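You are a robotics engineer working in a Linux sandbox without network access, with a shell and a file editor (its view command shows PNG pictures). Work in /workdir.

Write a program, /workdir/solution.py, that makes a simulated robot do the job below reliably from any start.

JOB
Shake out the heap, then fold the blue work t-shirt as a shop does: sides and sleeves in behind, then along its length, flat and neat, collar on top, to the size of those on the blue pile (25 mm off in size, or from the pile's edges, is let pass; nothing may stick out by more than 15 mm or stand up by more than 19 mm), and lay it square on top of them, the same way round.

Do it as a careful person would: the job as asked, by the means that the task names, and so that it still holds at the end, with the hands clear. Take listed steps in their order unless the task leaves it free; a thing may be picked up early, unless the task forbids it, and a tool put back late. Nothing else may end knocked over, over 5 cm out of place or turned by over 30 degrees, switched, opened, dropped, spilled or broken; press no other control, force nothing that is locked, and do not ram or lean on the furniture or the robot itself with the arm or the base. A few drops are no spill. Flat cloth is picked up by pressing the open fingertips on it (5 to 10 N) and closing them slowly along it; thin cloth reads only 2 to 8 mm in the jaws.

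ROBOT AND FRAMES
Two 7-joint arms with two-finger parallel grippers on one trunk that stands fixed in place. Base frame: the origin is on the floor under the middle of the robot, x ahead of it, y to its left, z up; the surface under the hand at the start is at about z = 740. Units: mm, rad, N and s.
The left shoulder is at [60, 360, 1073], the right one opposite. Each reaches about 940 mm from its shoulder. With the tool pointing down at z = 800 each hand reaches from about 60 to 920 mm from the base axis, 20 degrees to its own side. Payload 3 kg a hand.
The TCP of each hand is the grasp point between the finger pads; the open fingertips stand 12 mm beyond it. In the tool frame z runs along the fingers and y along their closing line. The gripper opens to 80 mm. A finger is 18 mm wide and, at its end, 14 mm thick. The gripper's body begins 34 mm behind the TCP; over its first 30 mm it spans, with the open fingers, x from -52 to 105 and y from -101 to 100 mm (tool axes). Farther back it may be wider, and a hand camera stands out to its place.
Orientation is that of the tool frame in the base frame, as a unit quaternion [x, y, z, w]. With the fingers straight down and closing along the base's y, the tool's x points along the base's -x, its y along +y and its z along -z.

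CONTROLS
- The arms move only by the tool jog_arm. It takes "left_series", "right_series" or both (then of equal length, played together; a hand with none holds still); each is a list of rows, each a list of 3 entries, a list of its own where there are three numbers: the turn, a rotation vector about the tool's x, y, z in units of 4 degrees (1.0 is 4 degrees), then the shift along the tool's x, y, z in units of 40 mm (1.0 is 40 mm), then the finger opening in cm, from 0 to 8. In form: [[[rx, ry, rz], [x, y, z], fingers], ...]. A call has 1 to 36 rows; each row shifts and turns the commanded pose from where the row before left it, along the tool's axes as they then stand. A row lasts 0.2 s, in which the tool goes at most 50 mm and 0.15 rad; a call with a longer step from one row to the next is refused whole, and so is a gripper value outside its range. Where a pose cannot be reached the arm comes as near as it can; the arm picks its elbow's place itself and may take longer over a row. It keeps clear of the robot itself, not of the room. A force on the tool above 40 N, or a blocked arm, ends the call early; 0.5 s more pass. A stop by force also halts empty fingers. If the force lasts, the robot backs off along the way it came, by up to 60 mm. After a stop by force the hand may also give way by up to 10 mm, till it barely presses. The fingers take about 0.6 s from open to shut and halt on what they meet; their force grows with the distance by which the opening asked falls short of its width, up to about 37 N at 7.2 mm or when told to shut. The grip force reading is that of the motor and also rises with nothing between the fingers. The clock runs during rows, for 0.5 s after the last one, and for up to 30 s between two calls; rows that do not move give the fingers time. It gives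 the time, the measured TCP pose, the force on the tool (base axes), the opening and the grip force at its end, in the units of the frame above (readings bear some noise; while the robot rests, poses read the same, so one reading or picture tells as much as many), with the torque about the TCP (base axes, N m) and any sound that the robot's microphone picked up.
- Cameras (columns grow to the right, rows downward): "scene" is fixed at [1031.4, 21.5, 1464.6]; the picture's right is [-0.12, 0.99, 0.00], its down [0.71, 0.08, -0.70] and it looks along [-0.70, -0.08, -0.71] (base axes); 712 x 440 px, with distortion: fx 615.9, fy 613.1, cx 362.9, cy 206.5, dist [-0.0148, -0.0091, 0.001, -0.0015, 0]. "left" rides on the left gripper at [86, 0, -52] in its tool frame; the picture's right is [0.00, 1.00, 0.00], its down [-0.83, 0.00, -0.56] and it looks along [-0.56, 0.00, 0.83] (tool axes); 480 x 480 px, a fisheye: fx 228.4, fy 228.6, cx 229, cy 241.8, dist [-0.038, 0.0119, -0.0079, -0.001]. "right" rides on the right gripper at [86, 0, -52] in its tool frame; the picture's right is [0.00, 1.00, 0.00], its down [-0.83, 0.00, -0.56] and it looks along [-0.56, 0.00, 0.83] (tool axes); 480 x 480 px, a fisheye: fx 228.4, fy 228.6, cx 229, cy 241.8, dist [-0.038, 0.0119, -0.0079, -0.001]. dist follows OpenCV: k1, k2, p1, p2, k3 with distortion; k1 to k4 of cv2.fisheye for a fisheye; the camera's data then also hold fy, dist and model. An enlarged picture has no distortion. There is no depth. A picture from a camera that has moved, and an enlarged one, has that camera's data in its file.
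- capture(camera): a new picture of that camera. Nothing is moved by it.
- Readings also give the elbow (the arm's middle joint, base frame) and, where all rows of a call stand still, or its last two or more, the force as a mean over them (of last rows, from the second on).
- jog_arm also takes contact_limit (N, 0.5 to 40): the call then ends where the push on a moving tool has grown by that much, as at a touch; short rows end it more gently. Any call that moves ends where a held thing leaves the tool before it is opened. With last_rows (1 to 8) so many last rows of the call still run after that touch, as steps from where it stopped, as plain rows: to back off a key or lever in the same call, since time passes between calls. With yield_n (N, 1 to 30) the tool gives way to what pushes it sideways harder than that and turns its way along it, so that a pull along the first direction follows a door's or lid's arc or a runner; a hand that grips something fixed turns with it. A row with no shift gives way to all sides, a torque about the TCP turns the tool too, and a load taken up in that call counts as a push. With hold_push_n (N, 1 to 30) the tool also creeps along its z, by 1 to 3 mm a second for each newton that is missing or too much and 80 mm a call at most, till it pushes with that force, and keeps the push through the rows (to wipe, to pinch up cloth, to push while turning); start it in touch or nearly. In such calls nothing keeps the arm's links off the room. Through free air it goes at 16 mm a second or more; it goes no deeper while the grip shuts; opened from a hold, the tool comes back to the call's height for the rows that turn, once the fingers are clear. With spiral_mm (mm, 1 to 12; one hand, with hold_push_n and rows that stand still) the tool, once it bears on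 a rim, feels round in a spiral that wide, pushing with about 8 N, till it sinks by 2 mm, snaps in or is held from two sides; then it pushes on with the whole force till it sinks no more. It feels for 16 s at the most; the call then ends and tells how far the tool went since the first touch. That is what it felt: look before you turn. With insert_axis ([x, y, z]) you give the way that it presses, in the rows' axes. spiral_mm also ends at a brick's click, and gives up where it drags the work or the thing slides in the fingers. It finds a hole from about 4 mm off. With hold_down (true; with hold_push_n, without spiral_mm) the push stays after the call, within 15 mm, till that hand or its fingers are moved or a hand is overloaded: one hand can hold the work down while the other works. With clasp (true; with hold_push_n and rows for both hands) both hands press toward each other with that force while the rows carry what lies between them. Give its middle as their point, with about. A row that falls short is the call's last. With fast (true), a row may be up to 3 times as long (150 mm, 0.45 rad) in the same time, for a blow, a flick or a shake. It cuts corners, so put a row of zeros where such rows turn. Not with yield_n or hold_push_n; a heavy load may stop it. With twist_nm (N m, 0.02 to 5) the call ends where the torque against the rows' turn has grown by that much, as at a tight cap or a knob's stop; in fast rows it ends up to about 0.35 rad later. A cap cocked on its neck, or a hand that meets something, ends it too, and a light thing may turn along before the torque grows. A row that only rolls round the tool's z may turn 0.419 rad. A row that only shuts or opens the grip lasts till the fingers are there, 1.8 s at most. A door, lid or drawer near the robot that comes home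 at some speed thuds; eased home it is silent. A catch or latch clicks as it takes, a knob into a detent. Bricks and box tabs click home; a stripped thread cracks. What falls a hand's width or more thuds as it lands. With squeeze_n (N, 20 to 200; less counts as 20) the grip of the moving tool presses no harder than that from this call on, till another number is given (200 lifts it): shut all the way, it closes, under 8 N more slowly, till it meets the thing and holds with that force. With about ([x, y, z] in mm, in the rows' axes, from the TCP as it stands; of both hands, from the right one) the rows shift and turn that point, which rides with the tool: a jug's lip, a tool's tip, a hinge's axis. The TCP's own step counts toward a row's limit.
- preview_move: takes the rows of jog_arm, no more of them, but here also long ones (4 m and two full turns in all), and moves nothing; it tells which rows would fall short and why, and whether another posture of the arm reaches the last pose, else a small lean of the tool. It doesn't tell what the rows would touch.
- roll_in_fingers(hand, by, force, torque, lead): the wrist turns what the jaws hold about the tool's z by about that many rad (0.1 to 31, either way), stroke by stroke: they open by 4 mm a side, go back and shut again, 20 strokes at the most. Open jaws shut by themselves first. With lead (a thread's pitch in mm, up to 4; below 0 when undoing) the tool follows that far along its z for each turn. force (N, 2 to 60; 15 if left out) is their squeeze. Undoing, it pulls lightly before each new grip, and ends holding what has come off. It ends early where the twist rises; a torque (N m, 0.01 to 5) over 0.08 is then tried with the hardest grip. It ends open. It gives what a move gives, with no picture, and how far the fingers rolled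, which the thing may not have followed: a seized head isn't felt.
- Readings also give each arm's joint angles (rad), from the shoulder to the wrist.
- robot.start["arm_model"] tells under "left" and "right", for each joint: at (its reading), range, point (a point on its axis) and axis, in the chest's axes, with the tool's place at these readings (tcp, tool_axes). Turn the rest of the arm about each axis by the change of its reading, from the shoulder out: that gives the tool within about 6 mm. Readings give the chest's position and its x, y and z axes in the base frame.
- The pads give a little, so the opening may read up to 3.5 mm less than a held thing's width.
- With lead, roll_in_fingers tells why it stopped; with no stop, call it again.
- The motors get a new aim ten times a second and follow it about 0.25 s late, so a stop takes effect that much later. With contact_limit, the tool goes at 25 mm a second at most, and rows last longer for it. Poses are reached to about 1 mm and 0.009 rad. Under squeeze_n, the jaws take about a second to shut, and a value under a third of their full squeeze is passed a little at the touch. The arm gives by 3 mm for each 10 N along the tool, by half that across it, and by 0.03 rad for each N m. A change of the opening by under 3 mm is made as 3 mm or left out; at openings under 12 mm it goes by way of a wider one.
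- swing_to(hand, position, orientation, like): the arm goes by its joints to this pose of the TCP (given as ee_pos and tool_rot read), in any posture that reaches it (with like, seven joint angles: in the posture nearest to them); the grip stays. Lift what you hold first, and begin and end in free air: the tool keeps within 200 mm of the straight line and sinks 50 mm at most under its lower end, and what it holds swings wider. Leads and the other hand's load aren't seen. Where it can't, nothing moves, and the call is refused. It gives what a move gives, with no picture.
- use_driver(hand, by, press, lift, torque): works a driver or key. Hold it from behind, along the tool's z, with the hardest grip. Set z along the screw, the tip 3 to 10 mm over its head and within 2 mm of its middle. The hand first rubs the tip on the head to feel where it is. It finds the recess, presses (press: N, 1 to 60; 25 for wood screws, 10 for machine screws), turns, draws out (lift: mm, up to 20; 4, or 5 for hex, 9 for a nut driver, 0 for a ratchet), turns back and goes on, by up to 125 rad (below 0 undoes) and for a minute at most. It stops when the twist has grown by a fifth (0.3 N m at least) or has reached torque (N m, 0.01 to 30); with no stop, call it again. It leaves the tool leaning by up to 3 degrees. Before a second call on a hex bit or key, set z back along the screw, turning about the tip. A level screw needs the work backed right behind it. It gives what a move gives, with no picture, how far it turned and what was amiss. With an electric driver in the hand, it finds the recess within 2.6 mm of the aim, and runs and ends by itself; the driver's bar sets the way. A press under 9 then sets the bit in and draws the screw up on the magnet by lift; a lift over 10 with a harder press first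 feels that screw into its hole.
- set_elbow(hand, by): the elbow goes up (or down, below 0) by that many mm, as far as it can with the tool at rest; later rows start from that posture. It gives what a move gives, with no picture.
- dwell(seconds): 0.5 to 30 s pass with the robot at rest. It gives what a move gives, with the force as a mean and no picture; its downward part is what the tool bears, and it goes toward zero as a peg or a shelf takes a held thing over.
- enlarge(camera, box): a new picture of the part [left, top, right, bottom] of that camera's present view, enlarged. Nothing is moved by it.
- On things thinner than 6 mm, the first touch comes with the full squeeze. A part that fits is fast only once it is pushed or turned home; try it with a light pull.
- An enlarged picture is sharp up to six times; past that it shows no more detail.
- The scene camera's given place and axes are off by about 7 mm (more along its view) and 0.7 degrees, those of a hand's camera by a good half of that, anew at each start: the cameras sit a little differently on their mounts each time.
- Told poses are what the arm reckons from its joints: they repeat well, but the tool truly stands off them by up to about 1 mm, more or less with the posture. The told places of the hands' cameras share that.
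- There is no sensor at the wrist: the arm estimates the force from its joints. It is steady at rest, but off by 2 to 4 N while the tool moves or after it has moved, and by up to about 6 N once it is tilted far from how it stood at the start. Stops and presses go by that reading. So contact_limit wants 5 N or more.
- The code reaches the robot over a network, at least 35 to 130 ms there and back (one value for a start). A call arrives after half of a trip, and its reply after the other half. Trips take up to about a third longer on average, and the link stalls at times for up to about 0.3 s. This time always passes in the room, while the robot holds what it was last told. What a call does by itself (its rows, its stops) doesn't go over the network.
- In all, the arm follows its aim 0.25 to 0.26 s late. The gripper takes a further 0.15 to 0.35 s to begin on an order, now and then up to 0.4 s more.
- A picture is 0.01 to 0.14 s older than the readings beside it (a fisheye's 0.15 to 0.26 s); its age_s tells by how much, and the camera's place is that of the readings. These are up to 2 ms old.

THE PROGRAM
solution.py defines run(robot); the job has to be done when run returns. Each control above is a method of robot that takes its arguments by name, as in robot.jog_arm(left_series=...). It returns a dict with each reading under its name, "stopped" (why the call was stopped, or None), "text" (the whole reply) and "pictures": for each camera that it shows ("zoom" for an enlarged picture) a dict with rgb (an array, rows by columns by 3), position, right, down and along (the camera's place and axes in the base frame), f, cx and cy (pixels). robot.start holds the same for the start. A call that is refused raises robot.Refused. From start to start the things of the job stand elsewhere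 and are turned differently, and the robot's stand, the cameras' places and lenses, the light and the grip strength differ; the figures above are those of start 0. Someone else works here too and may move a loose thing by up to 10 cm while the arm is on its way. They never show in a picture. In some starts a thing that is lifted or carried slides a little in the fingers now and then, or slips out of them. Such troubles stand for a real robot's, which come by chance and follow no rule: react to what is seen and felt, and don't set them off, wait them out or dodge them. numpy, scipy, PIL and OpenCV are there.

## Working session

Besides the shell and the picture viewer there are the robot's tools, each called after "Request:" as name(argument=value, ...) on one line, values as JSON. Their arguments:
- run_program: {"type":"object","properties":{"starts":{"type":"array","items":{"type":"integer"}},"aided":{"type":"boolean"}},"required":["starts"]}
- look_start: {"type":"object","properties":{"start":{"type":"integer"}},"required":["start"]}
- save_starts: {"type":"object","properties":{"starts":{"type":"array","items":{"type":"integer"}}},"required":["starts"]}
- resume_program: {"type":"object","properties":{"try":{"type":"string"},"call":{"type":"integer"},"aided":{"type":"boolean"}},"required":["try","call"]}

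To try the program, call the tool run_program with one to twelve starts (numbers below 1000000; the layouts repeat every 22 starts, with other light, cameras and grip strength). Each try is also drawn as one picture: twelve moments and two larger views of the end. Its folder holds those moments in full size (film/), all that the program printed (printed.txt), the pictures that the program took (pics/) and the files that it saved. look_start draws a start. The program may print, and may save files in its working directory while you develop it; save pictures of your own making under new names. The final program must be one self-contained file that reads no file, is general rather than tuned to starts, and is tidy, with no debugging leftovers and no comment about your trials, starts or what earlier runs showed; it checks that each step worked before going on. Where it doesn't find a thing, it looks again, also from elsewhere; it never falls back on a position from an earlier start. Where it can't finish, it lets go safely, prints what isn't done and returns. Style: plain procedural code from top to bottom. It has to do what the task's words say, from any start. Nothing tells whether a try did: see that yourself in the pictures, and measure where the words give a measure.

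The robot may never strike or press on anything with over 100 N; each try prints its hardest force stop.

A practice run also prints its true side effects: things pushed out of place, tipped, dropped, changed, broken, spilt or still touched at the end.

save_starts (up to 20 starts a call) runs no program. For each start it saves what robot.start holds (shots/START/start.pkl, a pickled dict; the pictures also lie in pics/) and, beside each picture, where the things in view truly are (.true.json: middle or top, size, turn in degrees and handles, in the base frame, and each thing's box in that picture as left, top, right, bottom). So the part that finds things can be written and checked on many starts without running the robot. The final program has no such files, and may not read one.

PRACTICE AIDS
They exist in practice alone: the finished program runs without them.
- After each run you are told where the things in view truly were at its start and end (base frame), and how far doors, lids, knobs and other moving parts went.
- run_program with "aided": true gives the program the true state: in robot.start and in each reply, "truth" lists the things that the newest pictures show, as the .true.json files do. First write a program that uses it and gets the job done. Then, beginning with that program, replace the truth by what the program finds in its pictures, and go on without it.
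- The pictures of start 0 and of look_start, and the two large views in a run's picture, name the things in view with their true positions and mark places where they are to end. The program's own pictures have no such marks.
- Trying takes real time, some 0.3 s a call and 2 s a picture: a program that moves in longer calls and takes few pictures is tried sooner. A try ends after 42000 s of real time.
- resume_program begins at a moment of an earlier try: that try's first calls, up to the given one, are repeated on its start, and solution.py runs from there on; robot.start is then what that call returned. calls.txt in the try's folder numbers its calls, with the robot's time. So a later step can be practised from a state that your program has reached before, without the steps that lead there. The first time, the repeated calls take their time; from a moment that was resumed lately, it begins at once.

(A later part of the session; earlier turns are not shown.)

```bash
cd /workdir && ls && wc -l src/*.py exp.py && cat build.sh && cat src/a_core.py
```

```text
__pycache__
build.sh
dry.py
ed.py
exp.py
exp009.py
exp011.py
exp019.py
fake.py
geo.py
grid.py
hm.py
kin.py
lg.py
lib0.py
m.png
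m2.png
montage.py
old
pics
pv.py
runs
shots
solution.py
src
start0
t1.py
t2.py
t3.py
t4.py
t5.py
xh.py
  364 src/a_core.py
  177 src/b_survey.py
  155 src/c_unfold.py
  119 src/d_fold.py
   94 src/e_pile.py
   47 src/f_run.py
   37 src/z_dbg.py
   37 exp.py
 1030 total
#!/bin/bash
cat src/[a-x]_*.py src/z_dbg.py exp.py > solution.py && python3 -m py_compile solution.py && date
"""Shakes out a heaped t-shirt, folds it as a shop does and lays it on the pile.

The shirt is opened by its ends, laid face down with its collar to the right, and folded on the table.
Only the right hand reaches the pile, so the board under the pile is drawn to where both hands can lay
the shirt on it, and is then pushed back to its place.
"""
import cv2
import numpy as np
from scipy import ndimage, optimize
from scipy.spatial.transform import Rotation

HANDS = ("left", "right")
SHOULDER = {"left": np.array([60.0, 360.0, 1073.0]), "right": np.array([60.0, -360.0, 1073.0])}
TABLE = 740.0
TIP = 12.0                                  # the fingertips stand this far beyond the TCP
NEAR_PITCH, FAR_PITCH = 8, -12              # these keep the wrists apart when one hand works ahead of the other
MAP_X, MAP_Y, CELL = 1150.0, 500.0, 2.0     # far left corner and cell of the table map
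MAP_SHAPE = (500, 850)
XY = np.array([MAP_X, MAP_Y], np.float32) - CELL * np.moveaxis(np.indices(MAP_SHAPE, dtype=np.float32), 0, -1)

state = {}


class Setback(Exception):
    """A step did not work out."""


def require(condition, problem):
    if not condition:
        raise Setback(problem)


def vec(*values):
    return np.array(values, float)


def unit(v):
    return np.asarray(v, float) / np.linalg.norm(v)


def heading(v):
    return float(np.degrees(np.arctan2(v[1], v[0])))


def turned(v, degrees):
    c, s = np.cos(np.radians(degrees)), np.sin(np.radians(degrees))
    return np.asarray(v, float) @ np.array([[c, s], [-s, c]])


def near_angle(angle, wanted, period=360.0):
    return (angle - wanted + period / 2) % period - period / 2 + wanted


def reach(hand, xy):
    return np.linalg.norm(np.asarray(xy) - SHOULDER[hand][:2], axis=-1)


# ---------------------------------------------------------------- motion
# A hand's goal is (x, y, height of the fingertips over the table, yaw, pitch, opening, roll).
# At yaw 0 the camera is on the robot's side of the fingers and they close along y; a positive
# pitch points the fingers away from the camera, a positive roll to its left.

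def tilt_of(hand, goal):
    """The way that the fingers point off the vertical, and the part of it that the arm's reach asks for."""
    x, y, height, yaw, pitch, _, roll = (*goal, 0, 0)[:7]
    tilt = turned(np.radians([pitch, roll]), yaw)
    offset = vec(x, y, TABLE + TIP + height) - SHOULDER[hand]
    outward = unit(offset[:2])
    leans = np.radians(np.arange(-50, 100, 0.25))
    total = leans + tilt @ outward
    wrist = np.hypot(np.hypot(*offset[:2]) - 207 * np.sin(total) - 88 * np.cos(total),
                     offset[2] + 207 * np.cos(total) - 88 * np.sin(total))
    lean = leans[np.argmin(np.abs(leans) + 0.1 * np.abs(wrist - np.clip(wrist, 250, 695)))]
    return tilt + lean * outward, lean


def tool_pose(hand, goal):
    tilt = tilt_of(hand, goal)[0]
    upright = Rotation.from_euler("z", goal[3], degrees=True) * Rotation.from_quat([0, 1, 0, 0])
    return vec(goal[0], goal[1], TABLE + TIP + goal[2]), Rotation.from_rotvec([tilt[1], -tilt[0], 0]) * upright


def measured(hand):
    reply = state["reply"]
    return np.array(reply[hand + "_ee_pos"], float), Rotation.from_quat(reply[hand + "_tool_rot"])


def width(hand):
    return state["reply"][hand + "_grip_width"]


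def place(hand):
    return state["goal"][hand][:3].copy()


def holds(hand):
    return state["goal"][hand][5] == 0 and width(hand) > 0.8


def take_up(hand):
    """Goes on from where the hand really is."""
    position, orientation = state["pose"][hand] = measured(hand)
    goal = state["goal"][hand]
    goal[:3] = position - [0, 0, TABLE + TIP]
    goal[3] += (orientation * tool_pose(hand, goal)[1].inv()).as_rotvec(degrees=True)[2]


def begin(robot):
    state.update(robot=robot, reply=robot.start, pose={}, goal={}, camera_offset={h: np.zeros(3) for h in HANDS})
    for hand in HANDS:
        state["goal"][hand] = vec(0, 0, 0, 0, 0, min(width(hand), 80) if width(hand) > 22 else 0, 0)
        take_up(hand)


def play(paths, **options):
    """Runs each hand through its list of (goal, position, orientation), one to a row."""
    for first in range(0, len(next(iter(paths.values()))), 36):
        series = {}
        for hand, path in paths.items():
            rows = series[hand + "_series"] = []
            for goal, position, orientation in path[first:first + 36]:
                back = state["pose"][hand][1].inv()
                rows.append([((back * orientation).as_rotvec(degrees=True) / 4).tolist(),
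                             (back.apply(position - state["pose"][hand][0]) / 40).tolist(),
                             float(np.clip(goal[5] / 10, 0, 8))])
                state["pose"][hand], state["goal"][hand] = (position, orientation), goal.copy()
        try:
            state["reply"] = state["robot"].jog_arm(**series, **options)
            dbg_reply(paths)
            problem = state["reply"]["stopped"]
        except state["robot"].Refused as refusal:
            problem = f"a move was refused ({refusal})"
        for hand in paths:
            (position, orientation), (wanted, wanted_orientation) = measured(hand), state["pose"][hand]
            if np.linalg.norm(position - wanted) > 22 or (orientation.inv() * wanted_orientation).magnitude() > 0.15:
                problem = problem or f"the {hand} hand did not get to where it was sent"
        for hand in paths:
            if problem:
                take_up(hand)
            elif place(hand)[2] > 65:
                state["pose"][hand] = measured(hand)
        require(not problem, problem)


def leg(starts, ends, speed):
    """The rows that take the hands together from one goal to the next; the speed is in mm a second."""
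    slip = {h: (starts[h][2] * tool_pose(h, starts[h][0])[1].inv()).as_rotvec() for h in ends}

    def at(hand, t):
        goal = starts[hand][0] + t * (ends[hand] - starts[hand][0])
        position, orientation = tool_pose(hand, goal)
        return goal, position, Rotation.from_rotvec((1 - t) * slip[hand]) * orientation

    times = np.linspace(0, 1, 21)
    effort = np.full(20, 1e-6)
    for hand in ends:
        _, positions, orientations = zip(*(at(hand, t) for t in times))
        orientations = Rotation.concatenate(orientations)
        effort = np.maximum.reduce([effort, np.linalg.norm(np.diff(positions, axis=0), axis=1) / (0.2 * speed),
                                    (orientations[:-1].inv() * orientations[1:]).magnitude() / min(speed / 1000, 0.27)])
    total = np.r_[0, np.cumsum(effort)]
    count = max(1, int(np.ceil(total[-1] - 0.01)))
    return {h: [at(h, t) for t in np.interp(np.arange(1, count + 1) / count * total[-1], total, times)] for h in ends}


def route(speed, rest=0, after=None, **goals):
    """Rows through each hand's list of goals; what a goal leaves out or gives as None stays as it is."""
    goals = {h: g if isinstance(g, list) else [g] for h, g in goals.items()}
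    paths = after or {h: [] for h in goals}
    for k in range(max(len(g) for g in goals.values())):
        starts = {h: paths[h][-1] if paths[h] else (state["goal"][h], *state["pose"][h]) for h in goals}
        ends = {}
        for hand, goal in goals.items():
            given = tuple(goal[min(k, len(goal) - 1)]) + (None,) * 7
            ends[hand] = vec(*(old if new is None else new for old, new in zip(starts[hand][0], given)))
        for hand, rows in leg(starts, ends, speed).items():
            paths[hand] += rows
    return {h: path + path[-1:] * rest for h, path in paths.items()}


def through(speed, rest, after, *stations):
    """Rows through stations that each give a goal for both hands."""
    return route(speed, rest, after, **{h: [station[h] for station in stations] for h in HANDS})


def move(speed, rest=0, **goals):
    play(route(speed, rest, **goals), fast=True)


def carry(paths):
    """Plays the rows, and makes sure that no hand has lost its cloth on the way."""
    holding = [hand for hand in paths if state["goal"][hand][5] == 0]
    play(paths, fast=True)
    require(all(holds(hand) for hand in holding), "the shirt slipped from the fingers")


def press(hands, force, openings):
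    """Pushes down with the force, while the fingers go through the openings."""
    rows = [[[0, 0, 0], [0, 0, 0], float(opening) / 10] for opening in openings]
    state["reply"] = state["robot"].jog_arm(**{hand + "_series": rows for hand in hands}, hold_push_n=force)
    dbg_reply({hand: [] for hand in hands})
    for hand in hands:
        state["goal"][hand][5] = openings[-1]
        take_up(hand)


def pitched(hand, goal, limit):
    """The goal, pitched by up to so many degrees where that spares the arm a lean across the fingers."""
    goals = [(*goal[:4], pitch, *goal[5:]) for pitch in range(-limit, limit + 1, 2)]
    return min(goals, key=lambda g: np.degrees(abs(tilt_of(hand, g)[1])) + 0.3 * abs(g[4] - goal[4]))


def in_line(near, far, span, xy, height, yaw, roll=0.0):
    """Goals for two hands that hold an edge between them, one ahead of the other at yaw 0."""
    half = turned([span / 2, 0], yaw)
    return {near: pitched(near, (*(xy - half), height, yaw, NEAR_PITCH, 0, roll), 34),
            far: pitched(far, (*(xy + half), height, yaw, FAR_PITCH, 0, roll), 34)}


def hover(opening, height, **spots):
    """The goals that hold the open fingertips over each hand's (xy, yaw, pitch, roll)."""
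    goals = {h: pitched(h, (*xy, 0, yaw, pitch, opening, roll), 18) for h, (xy, yaw, pitch, roll) in spots.items()}
    return {h: (*(goal[:2] - TIP * tilt_of(h, goal)[0]), height, *goal[3:]) for h, goal in goals.items()}


def pinch(opening, thickness, above=70.0, feel=3, **spots):
    """Presses the open fingertips on the cloth at each hand's (xy, yaw, pitch, roll) and closes them along it."""
    goals = hover(opening, thickness + above, **spots)
    for _ in range(2):
        rows = route(500, **{h: [goals[h], (None, None, thickness + 25)] for h in spots})
        play(route(90, 0, rows, **{h: (None, None, thickness + 3) for h in spots}), fast=True)
        press(spots, 8, [opening] * feel + list(np.linspace(opening, 0, 5)[1:]) + [0])
        if state["reply"]["stopped"] or max(width(h) for h in spots) > 20:
            press(spots, 8, [0, 0, 0])
        dbg("pinched")
        spots = [hand for hand in spots if not holds(hand)]
        if not spots:
            return
        move(200, **{hand: (None, None, thickness + 40) for hand in spots})
    raise Setback("the fingers caught no cloth")


def let_go(opening=30.0, rise=90.0, **slides):
    """Opens the fingers a little and draws them off the cloth, first sideways and then up."""
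    for _ in range(3):
        play({h: [(np.r_[state["goal"][h][:5], opening, state["goal"][h][6]], state["pose"][h][0] + [0, 0, lift],
                   state["pose"][h][1]) for lift in (0.6, 0, 0.6, 0)] for h in slides})
        if min(width(hand) for hand in slides) > opening - 8:
            break
    rows = route(150, **{h: place(h) + [*slide, 4] for h, slide in slides.items()})
    play(route(400, 0, rows, **{h: place(h) + [*slide, rise] for h, slide in slides.items()}), fast=True)


def untwist(hand, goal, inward=0.0):
    """Swings a free hand to a goal if its arm has wound itself up, or if its elbow is wanted so far inward."""
    angles = state["reply"][hand + "_joint angles"]
    if abs(angles[0] - angles[2]) < 2.0 and not inward:
        return
    position, orientation = tool_pose(hand, goal)
    mirror = -1 if hand == "left" else 1
    turn = mirror * np.radians(heading(position - SHOULDER[hand]))
    try:
        state["reply"] = state["robot"].swing_to(
            hand=hand, position=position.tolist(), orientation=orientation.as_quat().tolist(),
            like=[0.7 * turn + inward, 0.3 + 0.3 * inward, 0.3 * turn - inward, 1.8, 0.7 * inward, 1.0,
                  float(turn - mirror * np.radians(goal[3]) - 0.4 * inward)])
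    except state["robot"].Refused as refusal:
        dbg("swing refused " + str(refusal))
        return
    state["goal"][hand][[3, 4, 6]] = goal[3], goal[4], 0
    take_up(hand)
    dbg_reply({hand: []})


# ---------------------------------------------------------------- pictures

def capture(hand):
    """A picture of the hand's camera, with its place put right."""
    picture = dict(state["robot"].capture(camera=hand)["pictures"][hand])
    picture["position"] = np.array(picture["position"]) + measured(hand)[1].apply(state["camera_offset"][hand])
    return picture


def sample(picture, points):
    """A hand camera's colours at a grid of points, and which of them it sees clear of the fingers."""
    d = (np.asarray(points) - picture["position"]).astype(np.float32)
    x, y, z = (d @ np.asarray(picture[axis], np.float32) for axis in ("right", "down", "along"))
    k = [float(c) for c in picture["dist"]]
    r = np.hypot(x, y) + 1e-6
    t = np.arctan2(r, z)
    t2 = t * t
    scale = t * (1 + t2 * (k[0] + t2 * (k[1] + t2 * (k[2] + t2 * k[3])))) / r
    u = picture["cx"] + picture["f"] * scale * x
    v = picture["cy"] + picture["fy"] * scale * y
    rows, columns = picture["rgb"].shape[:2]
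    seen = (t < 1.0) & (u >= 0) & (v >= 0) & (u <= columns - 1) & (v <= rows - 1)
    seen &= y < z * np.where(np.abs(x) < 0.27 * z, 0.5, 0.25)
    rgb = cv2.remap(picture["rgb"], u.astype(np.float32), v.astype(np.float32), cv2.INTER_LINEAR)
    rgb[~seen] = 0
    return rgb, seen


def at_height(xy, height):
    return np.concatenate([xy, np.full(xy.shape[:-1] + (1,), TABLE + height, np.float32)], -1)


def from_above(picture, height):
    """The picture laid onto the plane that high over the table."""
    return sample(picture, at_height(XY, height))


def look(height=350.0, outward=0.0, **spots):
    """Holds each hand's camera over its spot, turned to its own side by so many degrees, and takes a picture."""
    yaws = {"left": -outward, "right": outward}
    goals = {h: (*(np.maximum(xy, [320, -2000]) + turned([73, 0], yaws[h])), height, yaws[h], -12, 80, 0)
             for h, xy in spots.items()}
    for hand, goal in goals.items():
        untwist(hand, goal)
    move(500, rest=2, **goals)
    pictures = {hand: capture(hand) for hand in spots}
    dbg_keep(pictures)
    return pictures


def blueness(rgb):
    soft = cv2.GaussianBlur(rgb.astype(np.float32), (0, 0), 0.8)
    return (soft[..., 2] - soft[..., 0]) / (soft[..., 2] + soft[..., 0] + 12)


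def tidy(mask, size=3):
    return ndimage.binary_fill_holes(cv2.morphologyEx(mask.astype(np.uint8), cv2.MORPH_OPEN, np.ones((size, size))))


def largest(mask):
    count, labels, stats, _ = cv2.connectedComponentsWithStats(mask.astype(np.uint8), connectivity=4)
    if count < 2:
        return np.zeros(mask.shape, bool)
    return labels == 1 + np.argmax(stats[1:, cv2.CC_STAT_AREA])


def rim_of(mask, seen):
    """The points of a patch's rim that are in plain view, and the share of the rim that they make up."""
    rim = max(cv2.findContours(mask.astype(np.uint8), cv2.RETR_EXTERNAL, cv2.CHAIN_APPROX_NONE)[0], key=len)[:, 0]
    plain = cv2.erode(seen.astype(np.uint8), np.ones((7, 7)))[rim[:, 1], rim[:, 0]] > 0
    return XY[rim[plain, 1], rim[plain, 0]].astype(float), plain.mean()


def shirt_in(picture, height=4.0):
    """A view from above, the cells that show the shirt, and the points of its rim that are in plain view."""
    view, seen = from_above(picture, height)
    seen &= XY[..., 1] > state["pile_left"]
    mask = largest(tidy((blueness(view) > 0.15) & seen))
    require(mask.sum() > 400, "the shirt is not in view")
    rim = rim_of(mask, seen)[0]
    require(len(rim) > 30, "the shirt's rim is not in view")
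    return view, mask, rim


def tip_of(points, scores, depth=45.0):
    """The end of a patch of cloth that scores best, and the way that it points."""
    end = points[np.argmax(scores)]
    end = points[(scores > scores.max() - 4) & (np.linalg.norm(points - end, axis=1) < depth)].mean(0)
    near = points[np.linalg.norm(points - end, axis=1) < depth]
    return end, unit(end - near.mean(0) + 1e-6)
```

```bash
cd /workdir && cat src/b_survey.py
```

```text
# ---------------------------------------------------------------- the table and the pile

PILE_TOP, BOARD_EDGE = 47.0, 160.0      # the pile's height, and half the width of the board under it


def woodiness(rgb):
    soft = cv2.GaussianBlur(rgb.astype(np.float32), (0, 0), 1.0)
    return (soft[..., 1] - soft[..., 2]) / (soft[..., 1] + soft[..., 2] + 12)


def table_in(picture, spot):
    """The cells that have the colour of the table top at the spot."""
    view = from_above(picture, 0)[0]
    tone, light = woodiness(view), cv2.GaussianBlur(view[..., 1], (0, 0), 1.5)
    here = np.linalg.norm(XY - spot, axis=-1) < 60
    return largest(tidy((tone > 0.6 * np.median(tone[here])) & (light > 0.45 * np.median(light[here])), 5))


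def pile_in(picture, spot, height):
    """The middle, the yaw and the (length, width) of the blue pile near the spot, if all of it is in view."""
    view, seen = from_above(picture, height - 6)
    mask = largest(tidy((blueness(view) > 0.25) & seen & (np.abs(XY[..., 1] - spot[1]) < 330)
                        & (XY[..., 1] < state.get("pile_bound", 0)), 5))
    if mask.sum() * CELL ** 2 < 50000:
        return None
    rim, share = rim_of(mask, seen)
    if share < 0.9:
        return None
    yaw = near_angle(cv2.minAreaRect(rim.astype(np.float32))[2], 0, 90)
    along, across = turned(rim - rim.mean(0), -yaw).T
    edges = [(np.abs(along) < 0.36 * np.ptp(along)) & (side * across > 0.4 * np.ptp(across)) for side in (-1, 1)]
    if min(edge.sum() for edge in edges) < 20:
        return None
    yaw = np.mean([near_angle(heading(fit_line(rim[edge])[1]), yaw, 180) for edge in edges])
    along, across = turned(rim, -yaw).T
    sides = [np.percentile(across[edge], share) for edge, share in zip(edges, (15, 85))]
    ends = np.percentile(along, [1, 99.8])
    dbg_img("pile", view, mask)
    return turned([ends.mean(), np.mean(sides)], yaw), float(yaw), vec(np.ptp(ends), np.ptp(sides)) + CELL


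def find_pile(spot, height=PILE_TOP):
    """Looks for the pile until it is seen from straight above."""
    for offset in ((0, 0), (0, -150), (0, 150), (120, 0)):
        aim = spot + offset
        for _ in range(3):
            pile = pile_in(look(height + 290, right=aim)["right"], aim, height)
            if pile is None:
                break
            if np.linalg.norm(pile[0] - aim) < 50:
                dbg("pile", centre=pile[0], yaw=pile[1], size=pile[2], true=thing("folded") + thing("board"))
                return pile
            aim = pile[0]
    raise Setback("the pile was not found")


def calibrate(**spots):
    """Finds how far each camera sits off its told place, from how the view shifts when the hand turns."""
    looks = [(look(300, outward, **spots), {h: measured(h)[1].as_matrix()[:2, :2] for h in spots}) for outward in (90, 0)]
    for hand, spot in spots.items():
        grid = at_height(spot + np.moveaxis(np.mgrid[-170:170, -170:170], 0, -1).astype(float), 35)
        first, second = (blueness(sample(pictures[hand], grid)[0]) for pictures, _ in looks)
        match = cv2.matchTemplate(second, first[30:-30, 30:-30], cv2.TM_CCOEFF_NORMED)
        shift = np.array(np.unravel_index(np.argmax(match), match.shape)) - 30
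        offset = np.linalg.solve(looks[0][1][hand] - looks[1][1][hand], shift)
        dbg("calibrate", hand=hand, match=float(match.max()) * 100, offset=offset)
        if match.max() > 0.9 and np.linalg.norm(offset) < 18:
            state["camera_offset"][hand][:2] += offset


def survey():
    """Finds the table's near and left edges, and the pile."""
    pictures = look(390, left=(420, 120), right=(470, -720))
    pile = pile_in(pictures["right"], (450, -720), PILE_TOP)
    centre = find_pile(vec(480, -720))[0] if pile is None else pile[0]
    view, seen = from_above(pictures["left"], 30)
    heap = largest(tidy((blueness(view) > 0.2) & seen & (XY[..., 1] > centre[1] + 250)))
    calibrate(right=centre, **({"left": XY[heap].mean(0).astype(float)} if heap.any() else {}))
    centre, yaw, size = find_pile(centre)
    state.update(pile=centre, pile_now=centre, pile_yaw=yaw, pile_size=size)
    mark_pile(centre, yaw)
    wood = table_in(pictures["right"], vec(centre[0] - 60, state["pile_left"] + 120))
    columns = np.nonzero((XY[0, :, 1] < -250) & (XY[0, :, 1] > -900) & wood.any(0))[0]
    require(len(columns) > 50, "the table's near edge was not found")
    state["near"] = float(np.percentile([XY[wood[:, c], c, 0].min() for c in columns], 30))
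    wood = table_in(pictures["left"], vec(centre[0] - 120, max(state["pile_left"] + 120, -380)))
    rows = np.nonzero((abs(XY[:, 0, 0] - state["near"] - 120) < 110) & wood.any(1))[0]
    require(len(rows) > 30, "the table's left end was not found")
    state["left"] = float(np.percentile([XY[r, wood[r], 1].max() for r in rows], 75))
    dbg("survey", near=state["near"], left=state["left"], pile_left=state["pile_left"])


def mark_pile(centre, yaw):
    """Notes how far to the left the pile stands, so that it is not taken for the shirt."""
    length, breadth = state["pile_size"]
    state["pile_left"] = centre[1] + breadth / 2 + length / 2 * abs(np.sin(np.radians(yaw))) + 22


# ---------------------------------------------------------------- the shirt's shape

# One side of the flat shirt, from the collar to the side seam: (out from the middle, up from the hem).
SIDE = np.array([(74, 665), (94, 649), (205, 610), (290, 567), (362, 510), (278, 396), (230, 405), (230, 300)], float)
HALF_BODY, LENGTH = 230.0, 678.0
CUFF_WAY = unit((114, -84))


def side_points(sign):
    lengths = np.r_[0, np.cumsum(np.linalg.norm(np.diff(SIDE, axis=0), axis=1))]
    along = np.arange(0, lengths[-1], 10.0)
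    return np.stack([sign * np.interp(along, lengths, SIDE[:, 0]), np.interp(along, lengths, SIDE[:, 1])], -1)


def on_table(fit, points):
    """Where points of the flat shirt lie; a fit is the middle of the hem and the heading of the collar."""
    return fit[:2] + turned(points, fit[2] - 90)


def fit_side(rim, sign, expected, spread=50):
    """Lays the shoulder and sleeve over the rim; sign is 1 for the side to the right, looking to the collar.

    Gives the fit and its mean miss in mm."""
    blank = np.ones(MAP_SHAPE, np.uint8)
    blank[np.round((MAP_X - rim[:, 0]) / CELL).astype(int), np.round((MAP_Y - rim[:, 1]) / CELL).astype(int)] = 0
    distance = CELL * cv2.distanceTransform(blank, cv2.DIST_L2, 5)

    def misses(points):
        cells = [(MAP_X - points[..., 0]) / CELL, (MAP_Y - points[..., 1]) / CELL]
        return np.minimum(ndimage.map_coordinates(distance, cells, order=1, cval=30), 30)

    model, armpit = side_points(sign), SIDE[6] * [sign, 1]
    trials = []
    for angle in np.arange(expected - spread, expected + spread + 1, 3.0):
        origins = rim[::4] - turned(armpit, angle - 90)
        scores = misses(origins[:, None] + turned(model[::2], angle - 90)).mean(1)
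        trials.append((scores.min(), *origins[np.argmin(scores)], angle))
    centre = model.mean(0)

    def as_fit(p):
        return np.r_[p[:2] - turned(centre, p[2] - 90), p[2]]

    first = np.array(min(trials)[1:])
    first[:2] = on_table(first, centre)
    best = optimize.minimize(lambda p: misses(on_table(as_fit(p), model)).mean(), first, method="Nelder-Mead",
                             options={"initial_simplex": first + np.vstack([np.zeros(3), np.diag([5, 5, 2])]),
                                      "xatol": 0.2, "fatol": 0.02})
    return as_fit(best.x), float(best.fun)


def fit_line(points):
    """A point on the straight edge that most of the points lie on, and its direction."""
    dx, dy, x, y = cv2.fitLine(points.astype(np.float32), cv2.DIST_HUBER, 3, 0.01, 0.01).ravel()
    return vec(x, y), vec(dx, dy)


def corner_of(rim, way):
    scores = rim @ unit(way)
    return rim[scores > scores.max() - 2].mean(0)


def look_along(middle, height=4.0):
    """A view of the whole shirt, its cells and its rim; each half is as the nearer hand sees it."""
    pictures = look(left=middle + [20, 170], right=middle + [20, -170])
    (left_view, left_mask, left_rim), (view, mask, rim) = (shirt_in(pictures[hand], height) for hand in HANDS)
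    left_half = XY[..., 1] > middle[1]
    return (np.where(left_half[..., None], left_view, view), np.where(left_half, left_mask, mask),
            np.vstack([left_rim[left_rim[:, 1] > middle[1]], rim[rim[:, 1] <= middle[1]]]))


def shows_print(view, mask):
    """Whether the light print on the chest is to be seen."""
    inner = cv2.erode(mask.astype(np.uint8), np.ones((13, 13))) > 0
    red = cv2.GaussianBlur(view[..., 0].astype(np.float32), (0, 0), 0.8)[inner]
    area = (red > 1.6 * np.median(red) + 12).sum() * CELL ** 2
    dbg("print", area=float(area))
    return area > 1500
```

```bash
cd /workdir && cat src/c_unfold.py src/d_fold.py
```

```text
# ---------------------------------------------------------------- shaking out

def within_grasp(points):
    """Which points lie on the table where the right hand can pinch."""
    x, y = np.moveaxis(points, -1, 0)
    return ((x > max(state["near"] + 15, 295)) & (y < state["left"] - 5) & (y > state["pile_left"] + 25)
            & (reach("right", points) < 810))


def find_end():
    """An end of the shirt and the way that it points: a sleeve if one lies open, else what stands out most."""
    middle = vec(state["near"] + 260, state["left"] - 190)
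    for offset in ((0, 0), (0, -250), (150, 0), (-120, 100)):
        try:
            view, mask, rim = shirt_in(look(330, right=middle + offset - [20, 0])["right"], 8)
            break
        except Setback:
            continue
    else:
        raise Setback("the shirt was not found")
    seen_from, middle = middle + offset, XY[mask].mean(0)
    if np.linalg.norm(middle - seen_from) > 90:
        view, mask, rim = shirt_in(look(330, right=np.minimum(middle - [10, 0], [640, 150]))["right"], 8)
    for sign in (1, -1):
        fit, miss = fit_side(rim, sign, 0, 180)
        cuff = on_table(fit, (340 * sign, 480))
        dbg("sleeve?", fit=fit, miss=miss)
        if miss < 7 and within_grasp(cuff):
            dbg_img("sleeve", view, mask, [cuff], [on_table(fit, side_points(sign))])
            return cuff, turned(CUFF_WAY * [sign, 1], fit[2] - 90)
    points = XY[mask].astype(float)
    require(within_grasp(points).any(), "the shirt is out of reach")
    end, outward = tip_of(points, np.linalg.norm(points - points.mean(0), axis=1) - 1e4 * ~within_grasp(points))
    dbg_img("heap", view, mask, [end])
    return end, outward


def take_end():
    """Pinches an end of the shirt with the right hand, once a close look shows that it is still there."""
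    move(500, left=[(None, None, max(place("left")[2], 300)), (450, 480, 300, -60, 0, 80, 0)])
    for _ in range(3):
        end, outward = find_end()
        spot = (end - 22 * outward, np.clip(near_angle(heading(-outward), 70), -60, 200), 0, 0)
        move(500, rest=1, **hover(60, 160, right=spot))
        view, mask, rim = shirt_in(capture("right"), 8)
        dbg_img("close", view, mask, [end]); dbg("close", off=np.linalg.norm(rim - end, axis=1).min())
        if np.linalg.norm(rim - end, axis=1).min() < 14 and mask[np.linalg.norm(XY - spot[0], axis=-1) < 6].all():
            break
    pinch(60, 16, 144, feel=7, right=spot)


def hold_by_diagonal():
    """Shakes the shirt out from one end and takes the end that then hangs lowest in the left hand."""
    take_end()
    x, left = max(state["near"] + 170, 500), state["left"]
    y = min(left - 170, 40)
    rows = route(520, right=[(x, y - 50, 340, 20, 0), (x, y, 890, 40)])
    rows = route(700, 1, rows, right=[(x, y, 790), (x, y, 890)] * 2)
    carry(route(300, 2, rows, right=(x, left - 130, 790)))
    dbg("hang")
    carry(route(300, 1, right=[(x, left - 150, 720), (x, left - 450, 560, 60), (x, left - 690, 470, 80)],
                left=[(None,), (None,), (x + 60, left - 110, 290, -60, -12)]))
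    view, mask, _ = shirt_in(capture("left"), 5)
    points = XY[mask].astype(float)
    end, outward = tip_of(points, points[:, 1])
    dbg_img("tail", view, mask, [end]); dbg("tail", end=end, out=outward)
    require(end[0] > state["near"] + 20 and end[1] < left, "the shirt's end did not come to lie on the table")
    pinch(50, 6, feel=4, left=(end - 20 * outward, np.clip(near_angle(heading(-outward), -90), -150, -30), 0, 0))


def hold_by_side():
    """Drags the diagonal over the table, so that a shoulder lies flat, and moves the right hand to it."""
    x, y = max(state["near"] + 80, 410), state["left"] + 10
    rows = route(450, 2, left=[(x + 60, place("left")[1] + 120, 290, -90, 0), (x, y, 550, -90, 25)],
                 right=[(x + 60, y - 680, 550, 80), (x, y - 645, 550, 90, 25)])
    carry(route(350, 0, rows, left=[(x, y, 470), (x + 300, y, 220, -90, 10), (x + 310, y - 30, 220)],
                right=[(x, y - 645, 470), (x + 300, y - 645, 220, 90, 10), (x + 330, y - 590, 60, 60, 0)]))
    let_go(55, 150, right=(0, 0))
    view, mask, rim = shirt_in(look(290, right=(x + 90, y - 370))["right"])
    fit, miss = fit_side(rim, 1, -125)
    spot = on_table(fit, (138, 615))
    dbg_img("third", view, mask, [spot], [on_table(fit, side_points(1))]); dbg("third", fit=fit, miss=miss)
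    require(miss < 12 and within_grasp(spot), "no shoulder came to lie flat")
    pinch(50, 2, right=(spot, near_angle(fit[2] + 180, 60), 0, 0))


def tauten():
    """Draws the hands apart until the cloth between them begins to pull."""
    for _ in range(3):
        pull = (state["reply"]["right_force"][1] - state["reply"]["left_force"][1]) / 2
        dbg("span", span=place("left")[1] - place("right")[1], pull=pull)
        if pull > 2.5:
            break
        carry(route(80, right=place("right") - [0, 16, 0]))
    return place("left")[1] - place("right")[1] - 5


def lay_sideways(span, yaw):
    """Hangs the shirt from its side, shakes it and drags it down onto the table toward the robot.

    A span of None is felt for; the yaw is that of the right hand. Gives the middle of the shirt."""
    end = max(state["near"] + 25, 320)
    far = min(end + 540, 885, state["near"] + 535)      # short of the shelf on the wall
    y = min(state["left"] - 45, (state["left"] + state["pile_left"] + 640) / 2)
    x = end + 240

    def both(x, height, spread):
        return {"left": (x, y, height, -90, 0), "right": (x, y - spread, height, yaw, 0)}

    if span is None:
        carry(through(450, 0, None, both(x, 400, 440), both(x, 600, 530)))
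        span, rows = tauten(), None
    else:
        rows = through(350, 0, None, both(x + 30, 300, span), both(x, 600, span))
    rows = through(700, 1, rows, *[both(x, 510, span), both(x, 600, span)] * 2)
    rows = through(300, 1, rows, both(far - 60, 540, span), both(far, 515, span))
    carry(through(250, 0, rows, both(far - 10, (far - end) / 1.12, span), both(end, 14 if yaw < 0 else 30, span)))
    dbg("laid")
    let_go(left=(0, 20 if yaw < 0 else 0), right=(0, -25))
    return vec(end + 230, y - 310)


def hold_by_fold_line(view, rim):
    """Takes the shirt at both ends of the line on which its far side is to be folded."""
    fit, miss = fit_side(rim, -1, -90, 30)
    up = turned([1, 0], fit[2])
    out = turned(up, 90)
    line = state["pile_size"][1] / 2 + 8
    shoulder = on_table(fit, (-line, np.interp(line, *SIDE[:3].T) - 17))
    corner = corner_of(rim, out - up)
    edge = rim[(np.abs((rim - corner) @ out + HALF_BODY - line) < 12) & ((rim - corner) @ up < 120)]
    dbg_img("open", view, None, [shoulder, corner], [on_table(fit, side_points(-1))]); dbg("open", fit=fit, miss=miss, corner=turned(corner - fit[:2], 90 - fit[2]))
    require(miss < 12 and len(edge) and np.linalg.norm(corner - on_table(fit, (-HALF_BODY, 0))) < 110,
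            "the shirt did not come to lie open")
    hem = edge.mean(0) + 15 * up
    yaw = heading(shoulder - hem)
    dbg("line", span=np.linalg.norm(shoulder - hem))
    require(550 < np.linalg.norm(shoulder - hem) < 640, "the shirt does not lie flat")
    pinch(50, 2, left=(hem, yaw, 0, 0), right=(shoulder, yaw, 0, 0))
    return max(np.linalg.norm(shoulder - hem), 603)


def spread_face_down():
    """From the heap to the shirt lying face down, collar to the right, with its near side folded in."""
    hold_by_diagonal()
    hold_by_side()
    middle = lay_sideways(None, 90)
    view, mask, rim = look_along(middle)
    for _ in range(1 if shows_print(view, mask) else 2):    # each round turns the shirt over
        middle = lay_sideways(hold_by_fold_line(view, rim), -90)
        view, mask, rim = look_along(middle)
    require(not shows_print(view, mask), "the shirt lies face up")
    return view, rim


# ---------------------------------------------------------------- folding

def crease_of(rim):
    """The near edge of the shirt: a point on it, the way to the collar and the way across."""
    near = [rim[np.abs(rim[:, 1] - y) < 5] for y in np.arange(rim[:, 1].min() + 70, rim[:, 1].max() - 40, 10)]
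    near = [points[np.argmin(points[:, 0])] for points in near if len(points)]
    require(len(near) > 10, "the shirt has no straight edge")
    point, up = fit_line(np.array(near))
    up = -up * np.sign(up[1])
    return point, up, turned(up, 90)


def fold_far_side(view, rim):
    """Folds the far side and its sleeve over the back of the shirt; gives the middle of the strip."""
    fit, miss = fit_side(rim, -1, -90, 30)
    crease, up, out = crease_of(rim)
    breadth = state["pile_size"][1]
    corner = corner_of(rim, out - up) + 14 * (up - out)
    sleeve = on_table(fit, (-338, 503))
    sleeve -= np.clip(reach("right", sleeve) - 770, 0, 40) * out
    dbg_img("facedown", view, None, [sleeve, corner, crease], [on_table(fit, side_points(-1))]); dbg("facedown", fit=fit, miss=miss, hemwidth=(corner - crease) @ out + 14, armpit=(on_table(fit, SIDE[6] * [-1, 1]) - crease) @ out, crease=crease, up=heading(up))
    require(miss < 12 and abs((corner - crease) @ out + 14 - HALF_BODY - breadth / 2) < 45,
            "the near side was not folded in straight")
    pinch(45, 2, left=(corner, heading(up), 0, 0), right=(sleeve, heading(-up), 0, 0))
    goals = {}
    for hand, spot in (("left", corner), ("right", sleeve)):
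        start = (spot - crease) @ out
        end = 2 * breadth - start + 47      # the fingers gather some cloth, and the fold takes some
        rise = (start - end) / 2
        goals[hand] = [(*(spot + share * (end - start) * out), height) for share, height in
                       ((0.2, 0.55 * rise), (0.5, 0.85 * rise), (0.8, 0.55 * rise + 8), (1, 18))]
    carry(route(220, **goals))
    let_go(24, left=-35 * out, right=-35 * out)
    return vec(crease[0] + breadth / 2, (rim[:, 1].min() + rim[:, 1].max()) / 2)


def strip_frame(rim):
    """The frame of a folded strip, its rim as (along, across) in that frame, and its widths from hem to collar."""
    crease, up, out = crease_of(rim)
    along, across = (rim - crease) @ up, (rim - crease) @ out
    stations = np.linspace(along.min() + 30, along.max() - 65, 8)
    return (crease, up, out), along, across, np.array([np.ptp(across[np.abs(along - a) < 10]) for a in stations])


def shoulder_in(picture, way, bound):
    """The corner of the strip that lies farthest that way, among the part to the right of the bound."""
    view, mask, rim = shirt_in(picture, 8)
    require((rim[:, 1] < bound).any(), "the collar is not in view")
    dbg_img("aim", view, mask, [corner_of(rim[rim[:, 1] < bound], way)])
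    return corner_of(rim[rim[:, 1] < bound], way)


def fold_length(middle, collar_y):
    """Draws the strip by its hem until the collar is at collar_y, and lays the hem over onto the shoulders."""
    view, _, rim = look_along(middle + [30, 0], 7)
    (crease, up, out), along, across, widths = strip_frame(rim)
    length, breadth = state["pile_size"]
    spots = {}
    for hand, side, pitch in (("right", 26, NEAR_PITCH), ("left", widths[0] - 26, FAR_PITCH)):
        edge = along[np.abs(across - side) < 8].min()
        spots[hand] = (crease + side * out + (edge + 15) * up, heading(out), pitch, -6)
    dbg_img("strip", view, None, [s[0] for s in spots.values()]); dbg("strip", widths=widths, length=np.ptp(along), crease=crease, up=heading(up))
    require(np.abs(widths - breadth).max() < 45 and abs(np.ptp(along) - LENGTH) < 50,
            "the sides were not folded in straight")
    span = np.linalg.norm(spots["left"][0] - spots["right"][0])
    start = (spots["left"][0] + spots["right"][0]) / 2
    x = max((crease + along.max() * up + widths[-1] / 2 * out)[0], state["near"] + breadth / 2)

    def both(xy, height, yaw=0.0, roll=0.0):
        return in_line("right", "left", span, xy, height, yaw, roll)

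    move(500, **hover(50, 200, left=spots["left"]))     # out of the right hand's way
    pinch(50, 5, **spots)
    limit = SHOULDER["right"][1] + np.sqrt(800 ** 2 - (x - span / 2 - SHOULDER["right"][0]) ** 2)
    y = min(collar_y + 440, limit)
    height = 330 + collar_y + 440 - y
    carry(through(250, 1, None, both(start, 40, heading(out)), both((start + [x, y]) / 2, 0.6 * height),
                  both(vec(x, y), height)))
    for _ in range(3):
        view, mask, rim = shirt_in(capture("right"), 8)
        short = collar_y - rim[:, 1].min()
        dbg_img("drawn", view, mask); dbg("drawn", short=short, y=y, height=height)
        if short < 8 or height > 440:
            break
        step = min(short, limit - y)
        y, height = y + step, min(height + short - step, 450)
        carry(through(200, 1, None, both(vec(x, y), height)))
    top = collar_y - short
    carry(through(250, 1, None, both(vec(x, top + length + 10), 270), both(vec(x, top + 230), 190)))
    near = shoulder_in(capture("right"), (-1, -0.6), top + 130)
    far = shoulder_in(capture("left"), (1, -0.6), top + 130)
    dbg("aim", near=near, far=far, top=top)
    require(abs(np.linalg.norm(far - near) - breadth) < 50, "the shoulders were not found")
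    yaw = float(np.clip(heading(far - near), -8, 8))
    back = turned([0, 1], yaw)
    end = (near + far) / 2 + 42 * back
    carry(through(160, 0, None, both(end + 70 * back, 120, yaw, 5), both(end + 15 * back, 55, yaw, 10),
                  both(end, 24, yaw, 13)))
    let_go(30, left=-45 * back, right=-45 * back)
    dbg("folded")
    return end + 100 * back


def measure_packet(middle):
    """The spots on the shoulders of the folded shirt, its yaw, its length from them and the y of its collar."""
    move(500, left=[place("left") + [0, 60, 80]], right=[place("right") + [30, -130, 60], (560, -480, 300, 0, 0, 80, 0)])
    view, mask, rim = shirt_in(look(300, left=middle - [0, 20])["left"], 14)
    (crease, up, out), along, across, widths = strip_frame(rim)
    size = vec(np.ptp(along), np.median(widths))
    spots, ends = {}, []
    for hand, side in (("left", 30), ("right", widths[-1] - 30)):
        line = along[np.abs(across - side) < 6]
        spots[hand] = crease + side * out + (line.max() - 23) * up
        ends.append(np.ptp(line))
    dbg_img("packet", view, mask, spots.values()); dbg("packet", size=size, widths=widths, ends=np.array(ends), up=heading(up))
    require(np.abs(size - state["pile_size"]).max() < 45, "the folded shirt has the wrong size")
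    return spots, heading(out), np.mean(ends), rim[:, 1].min()
```

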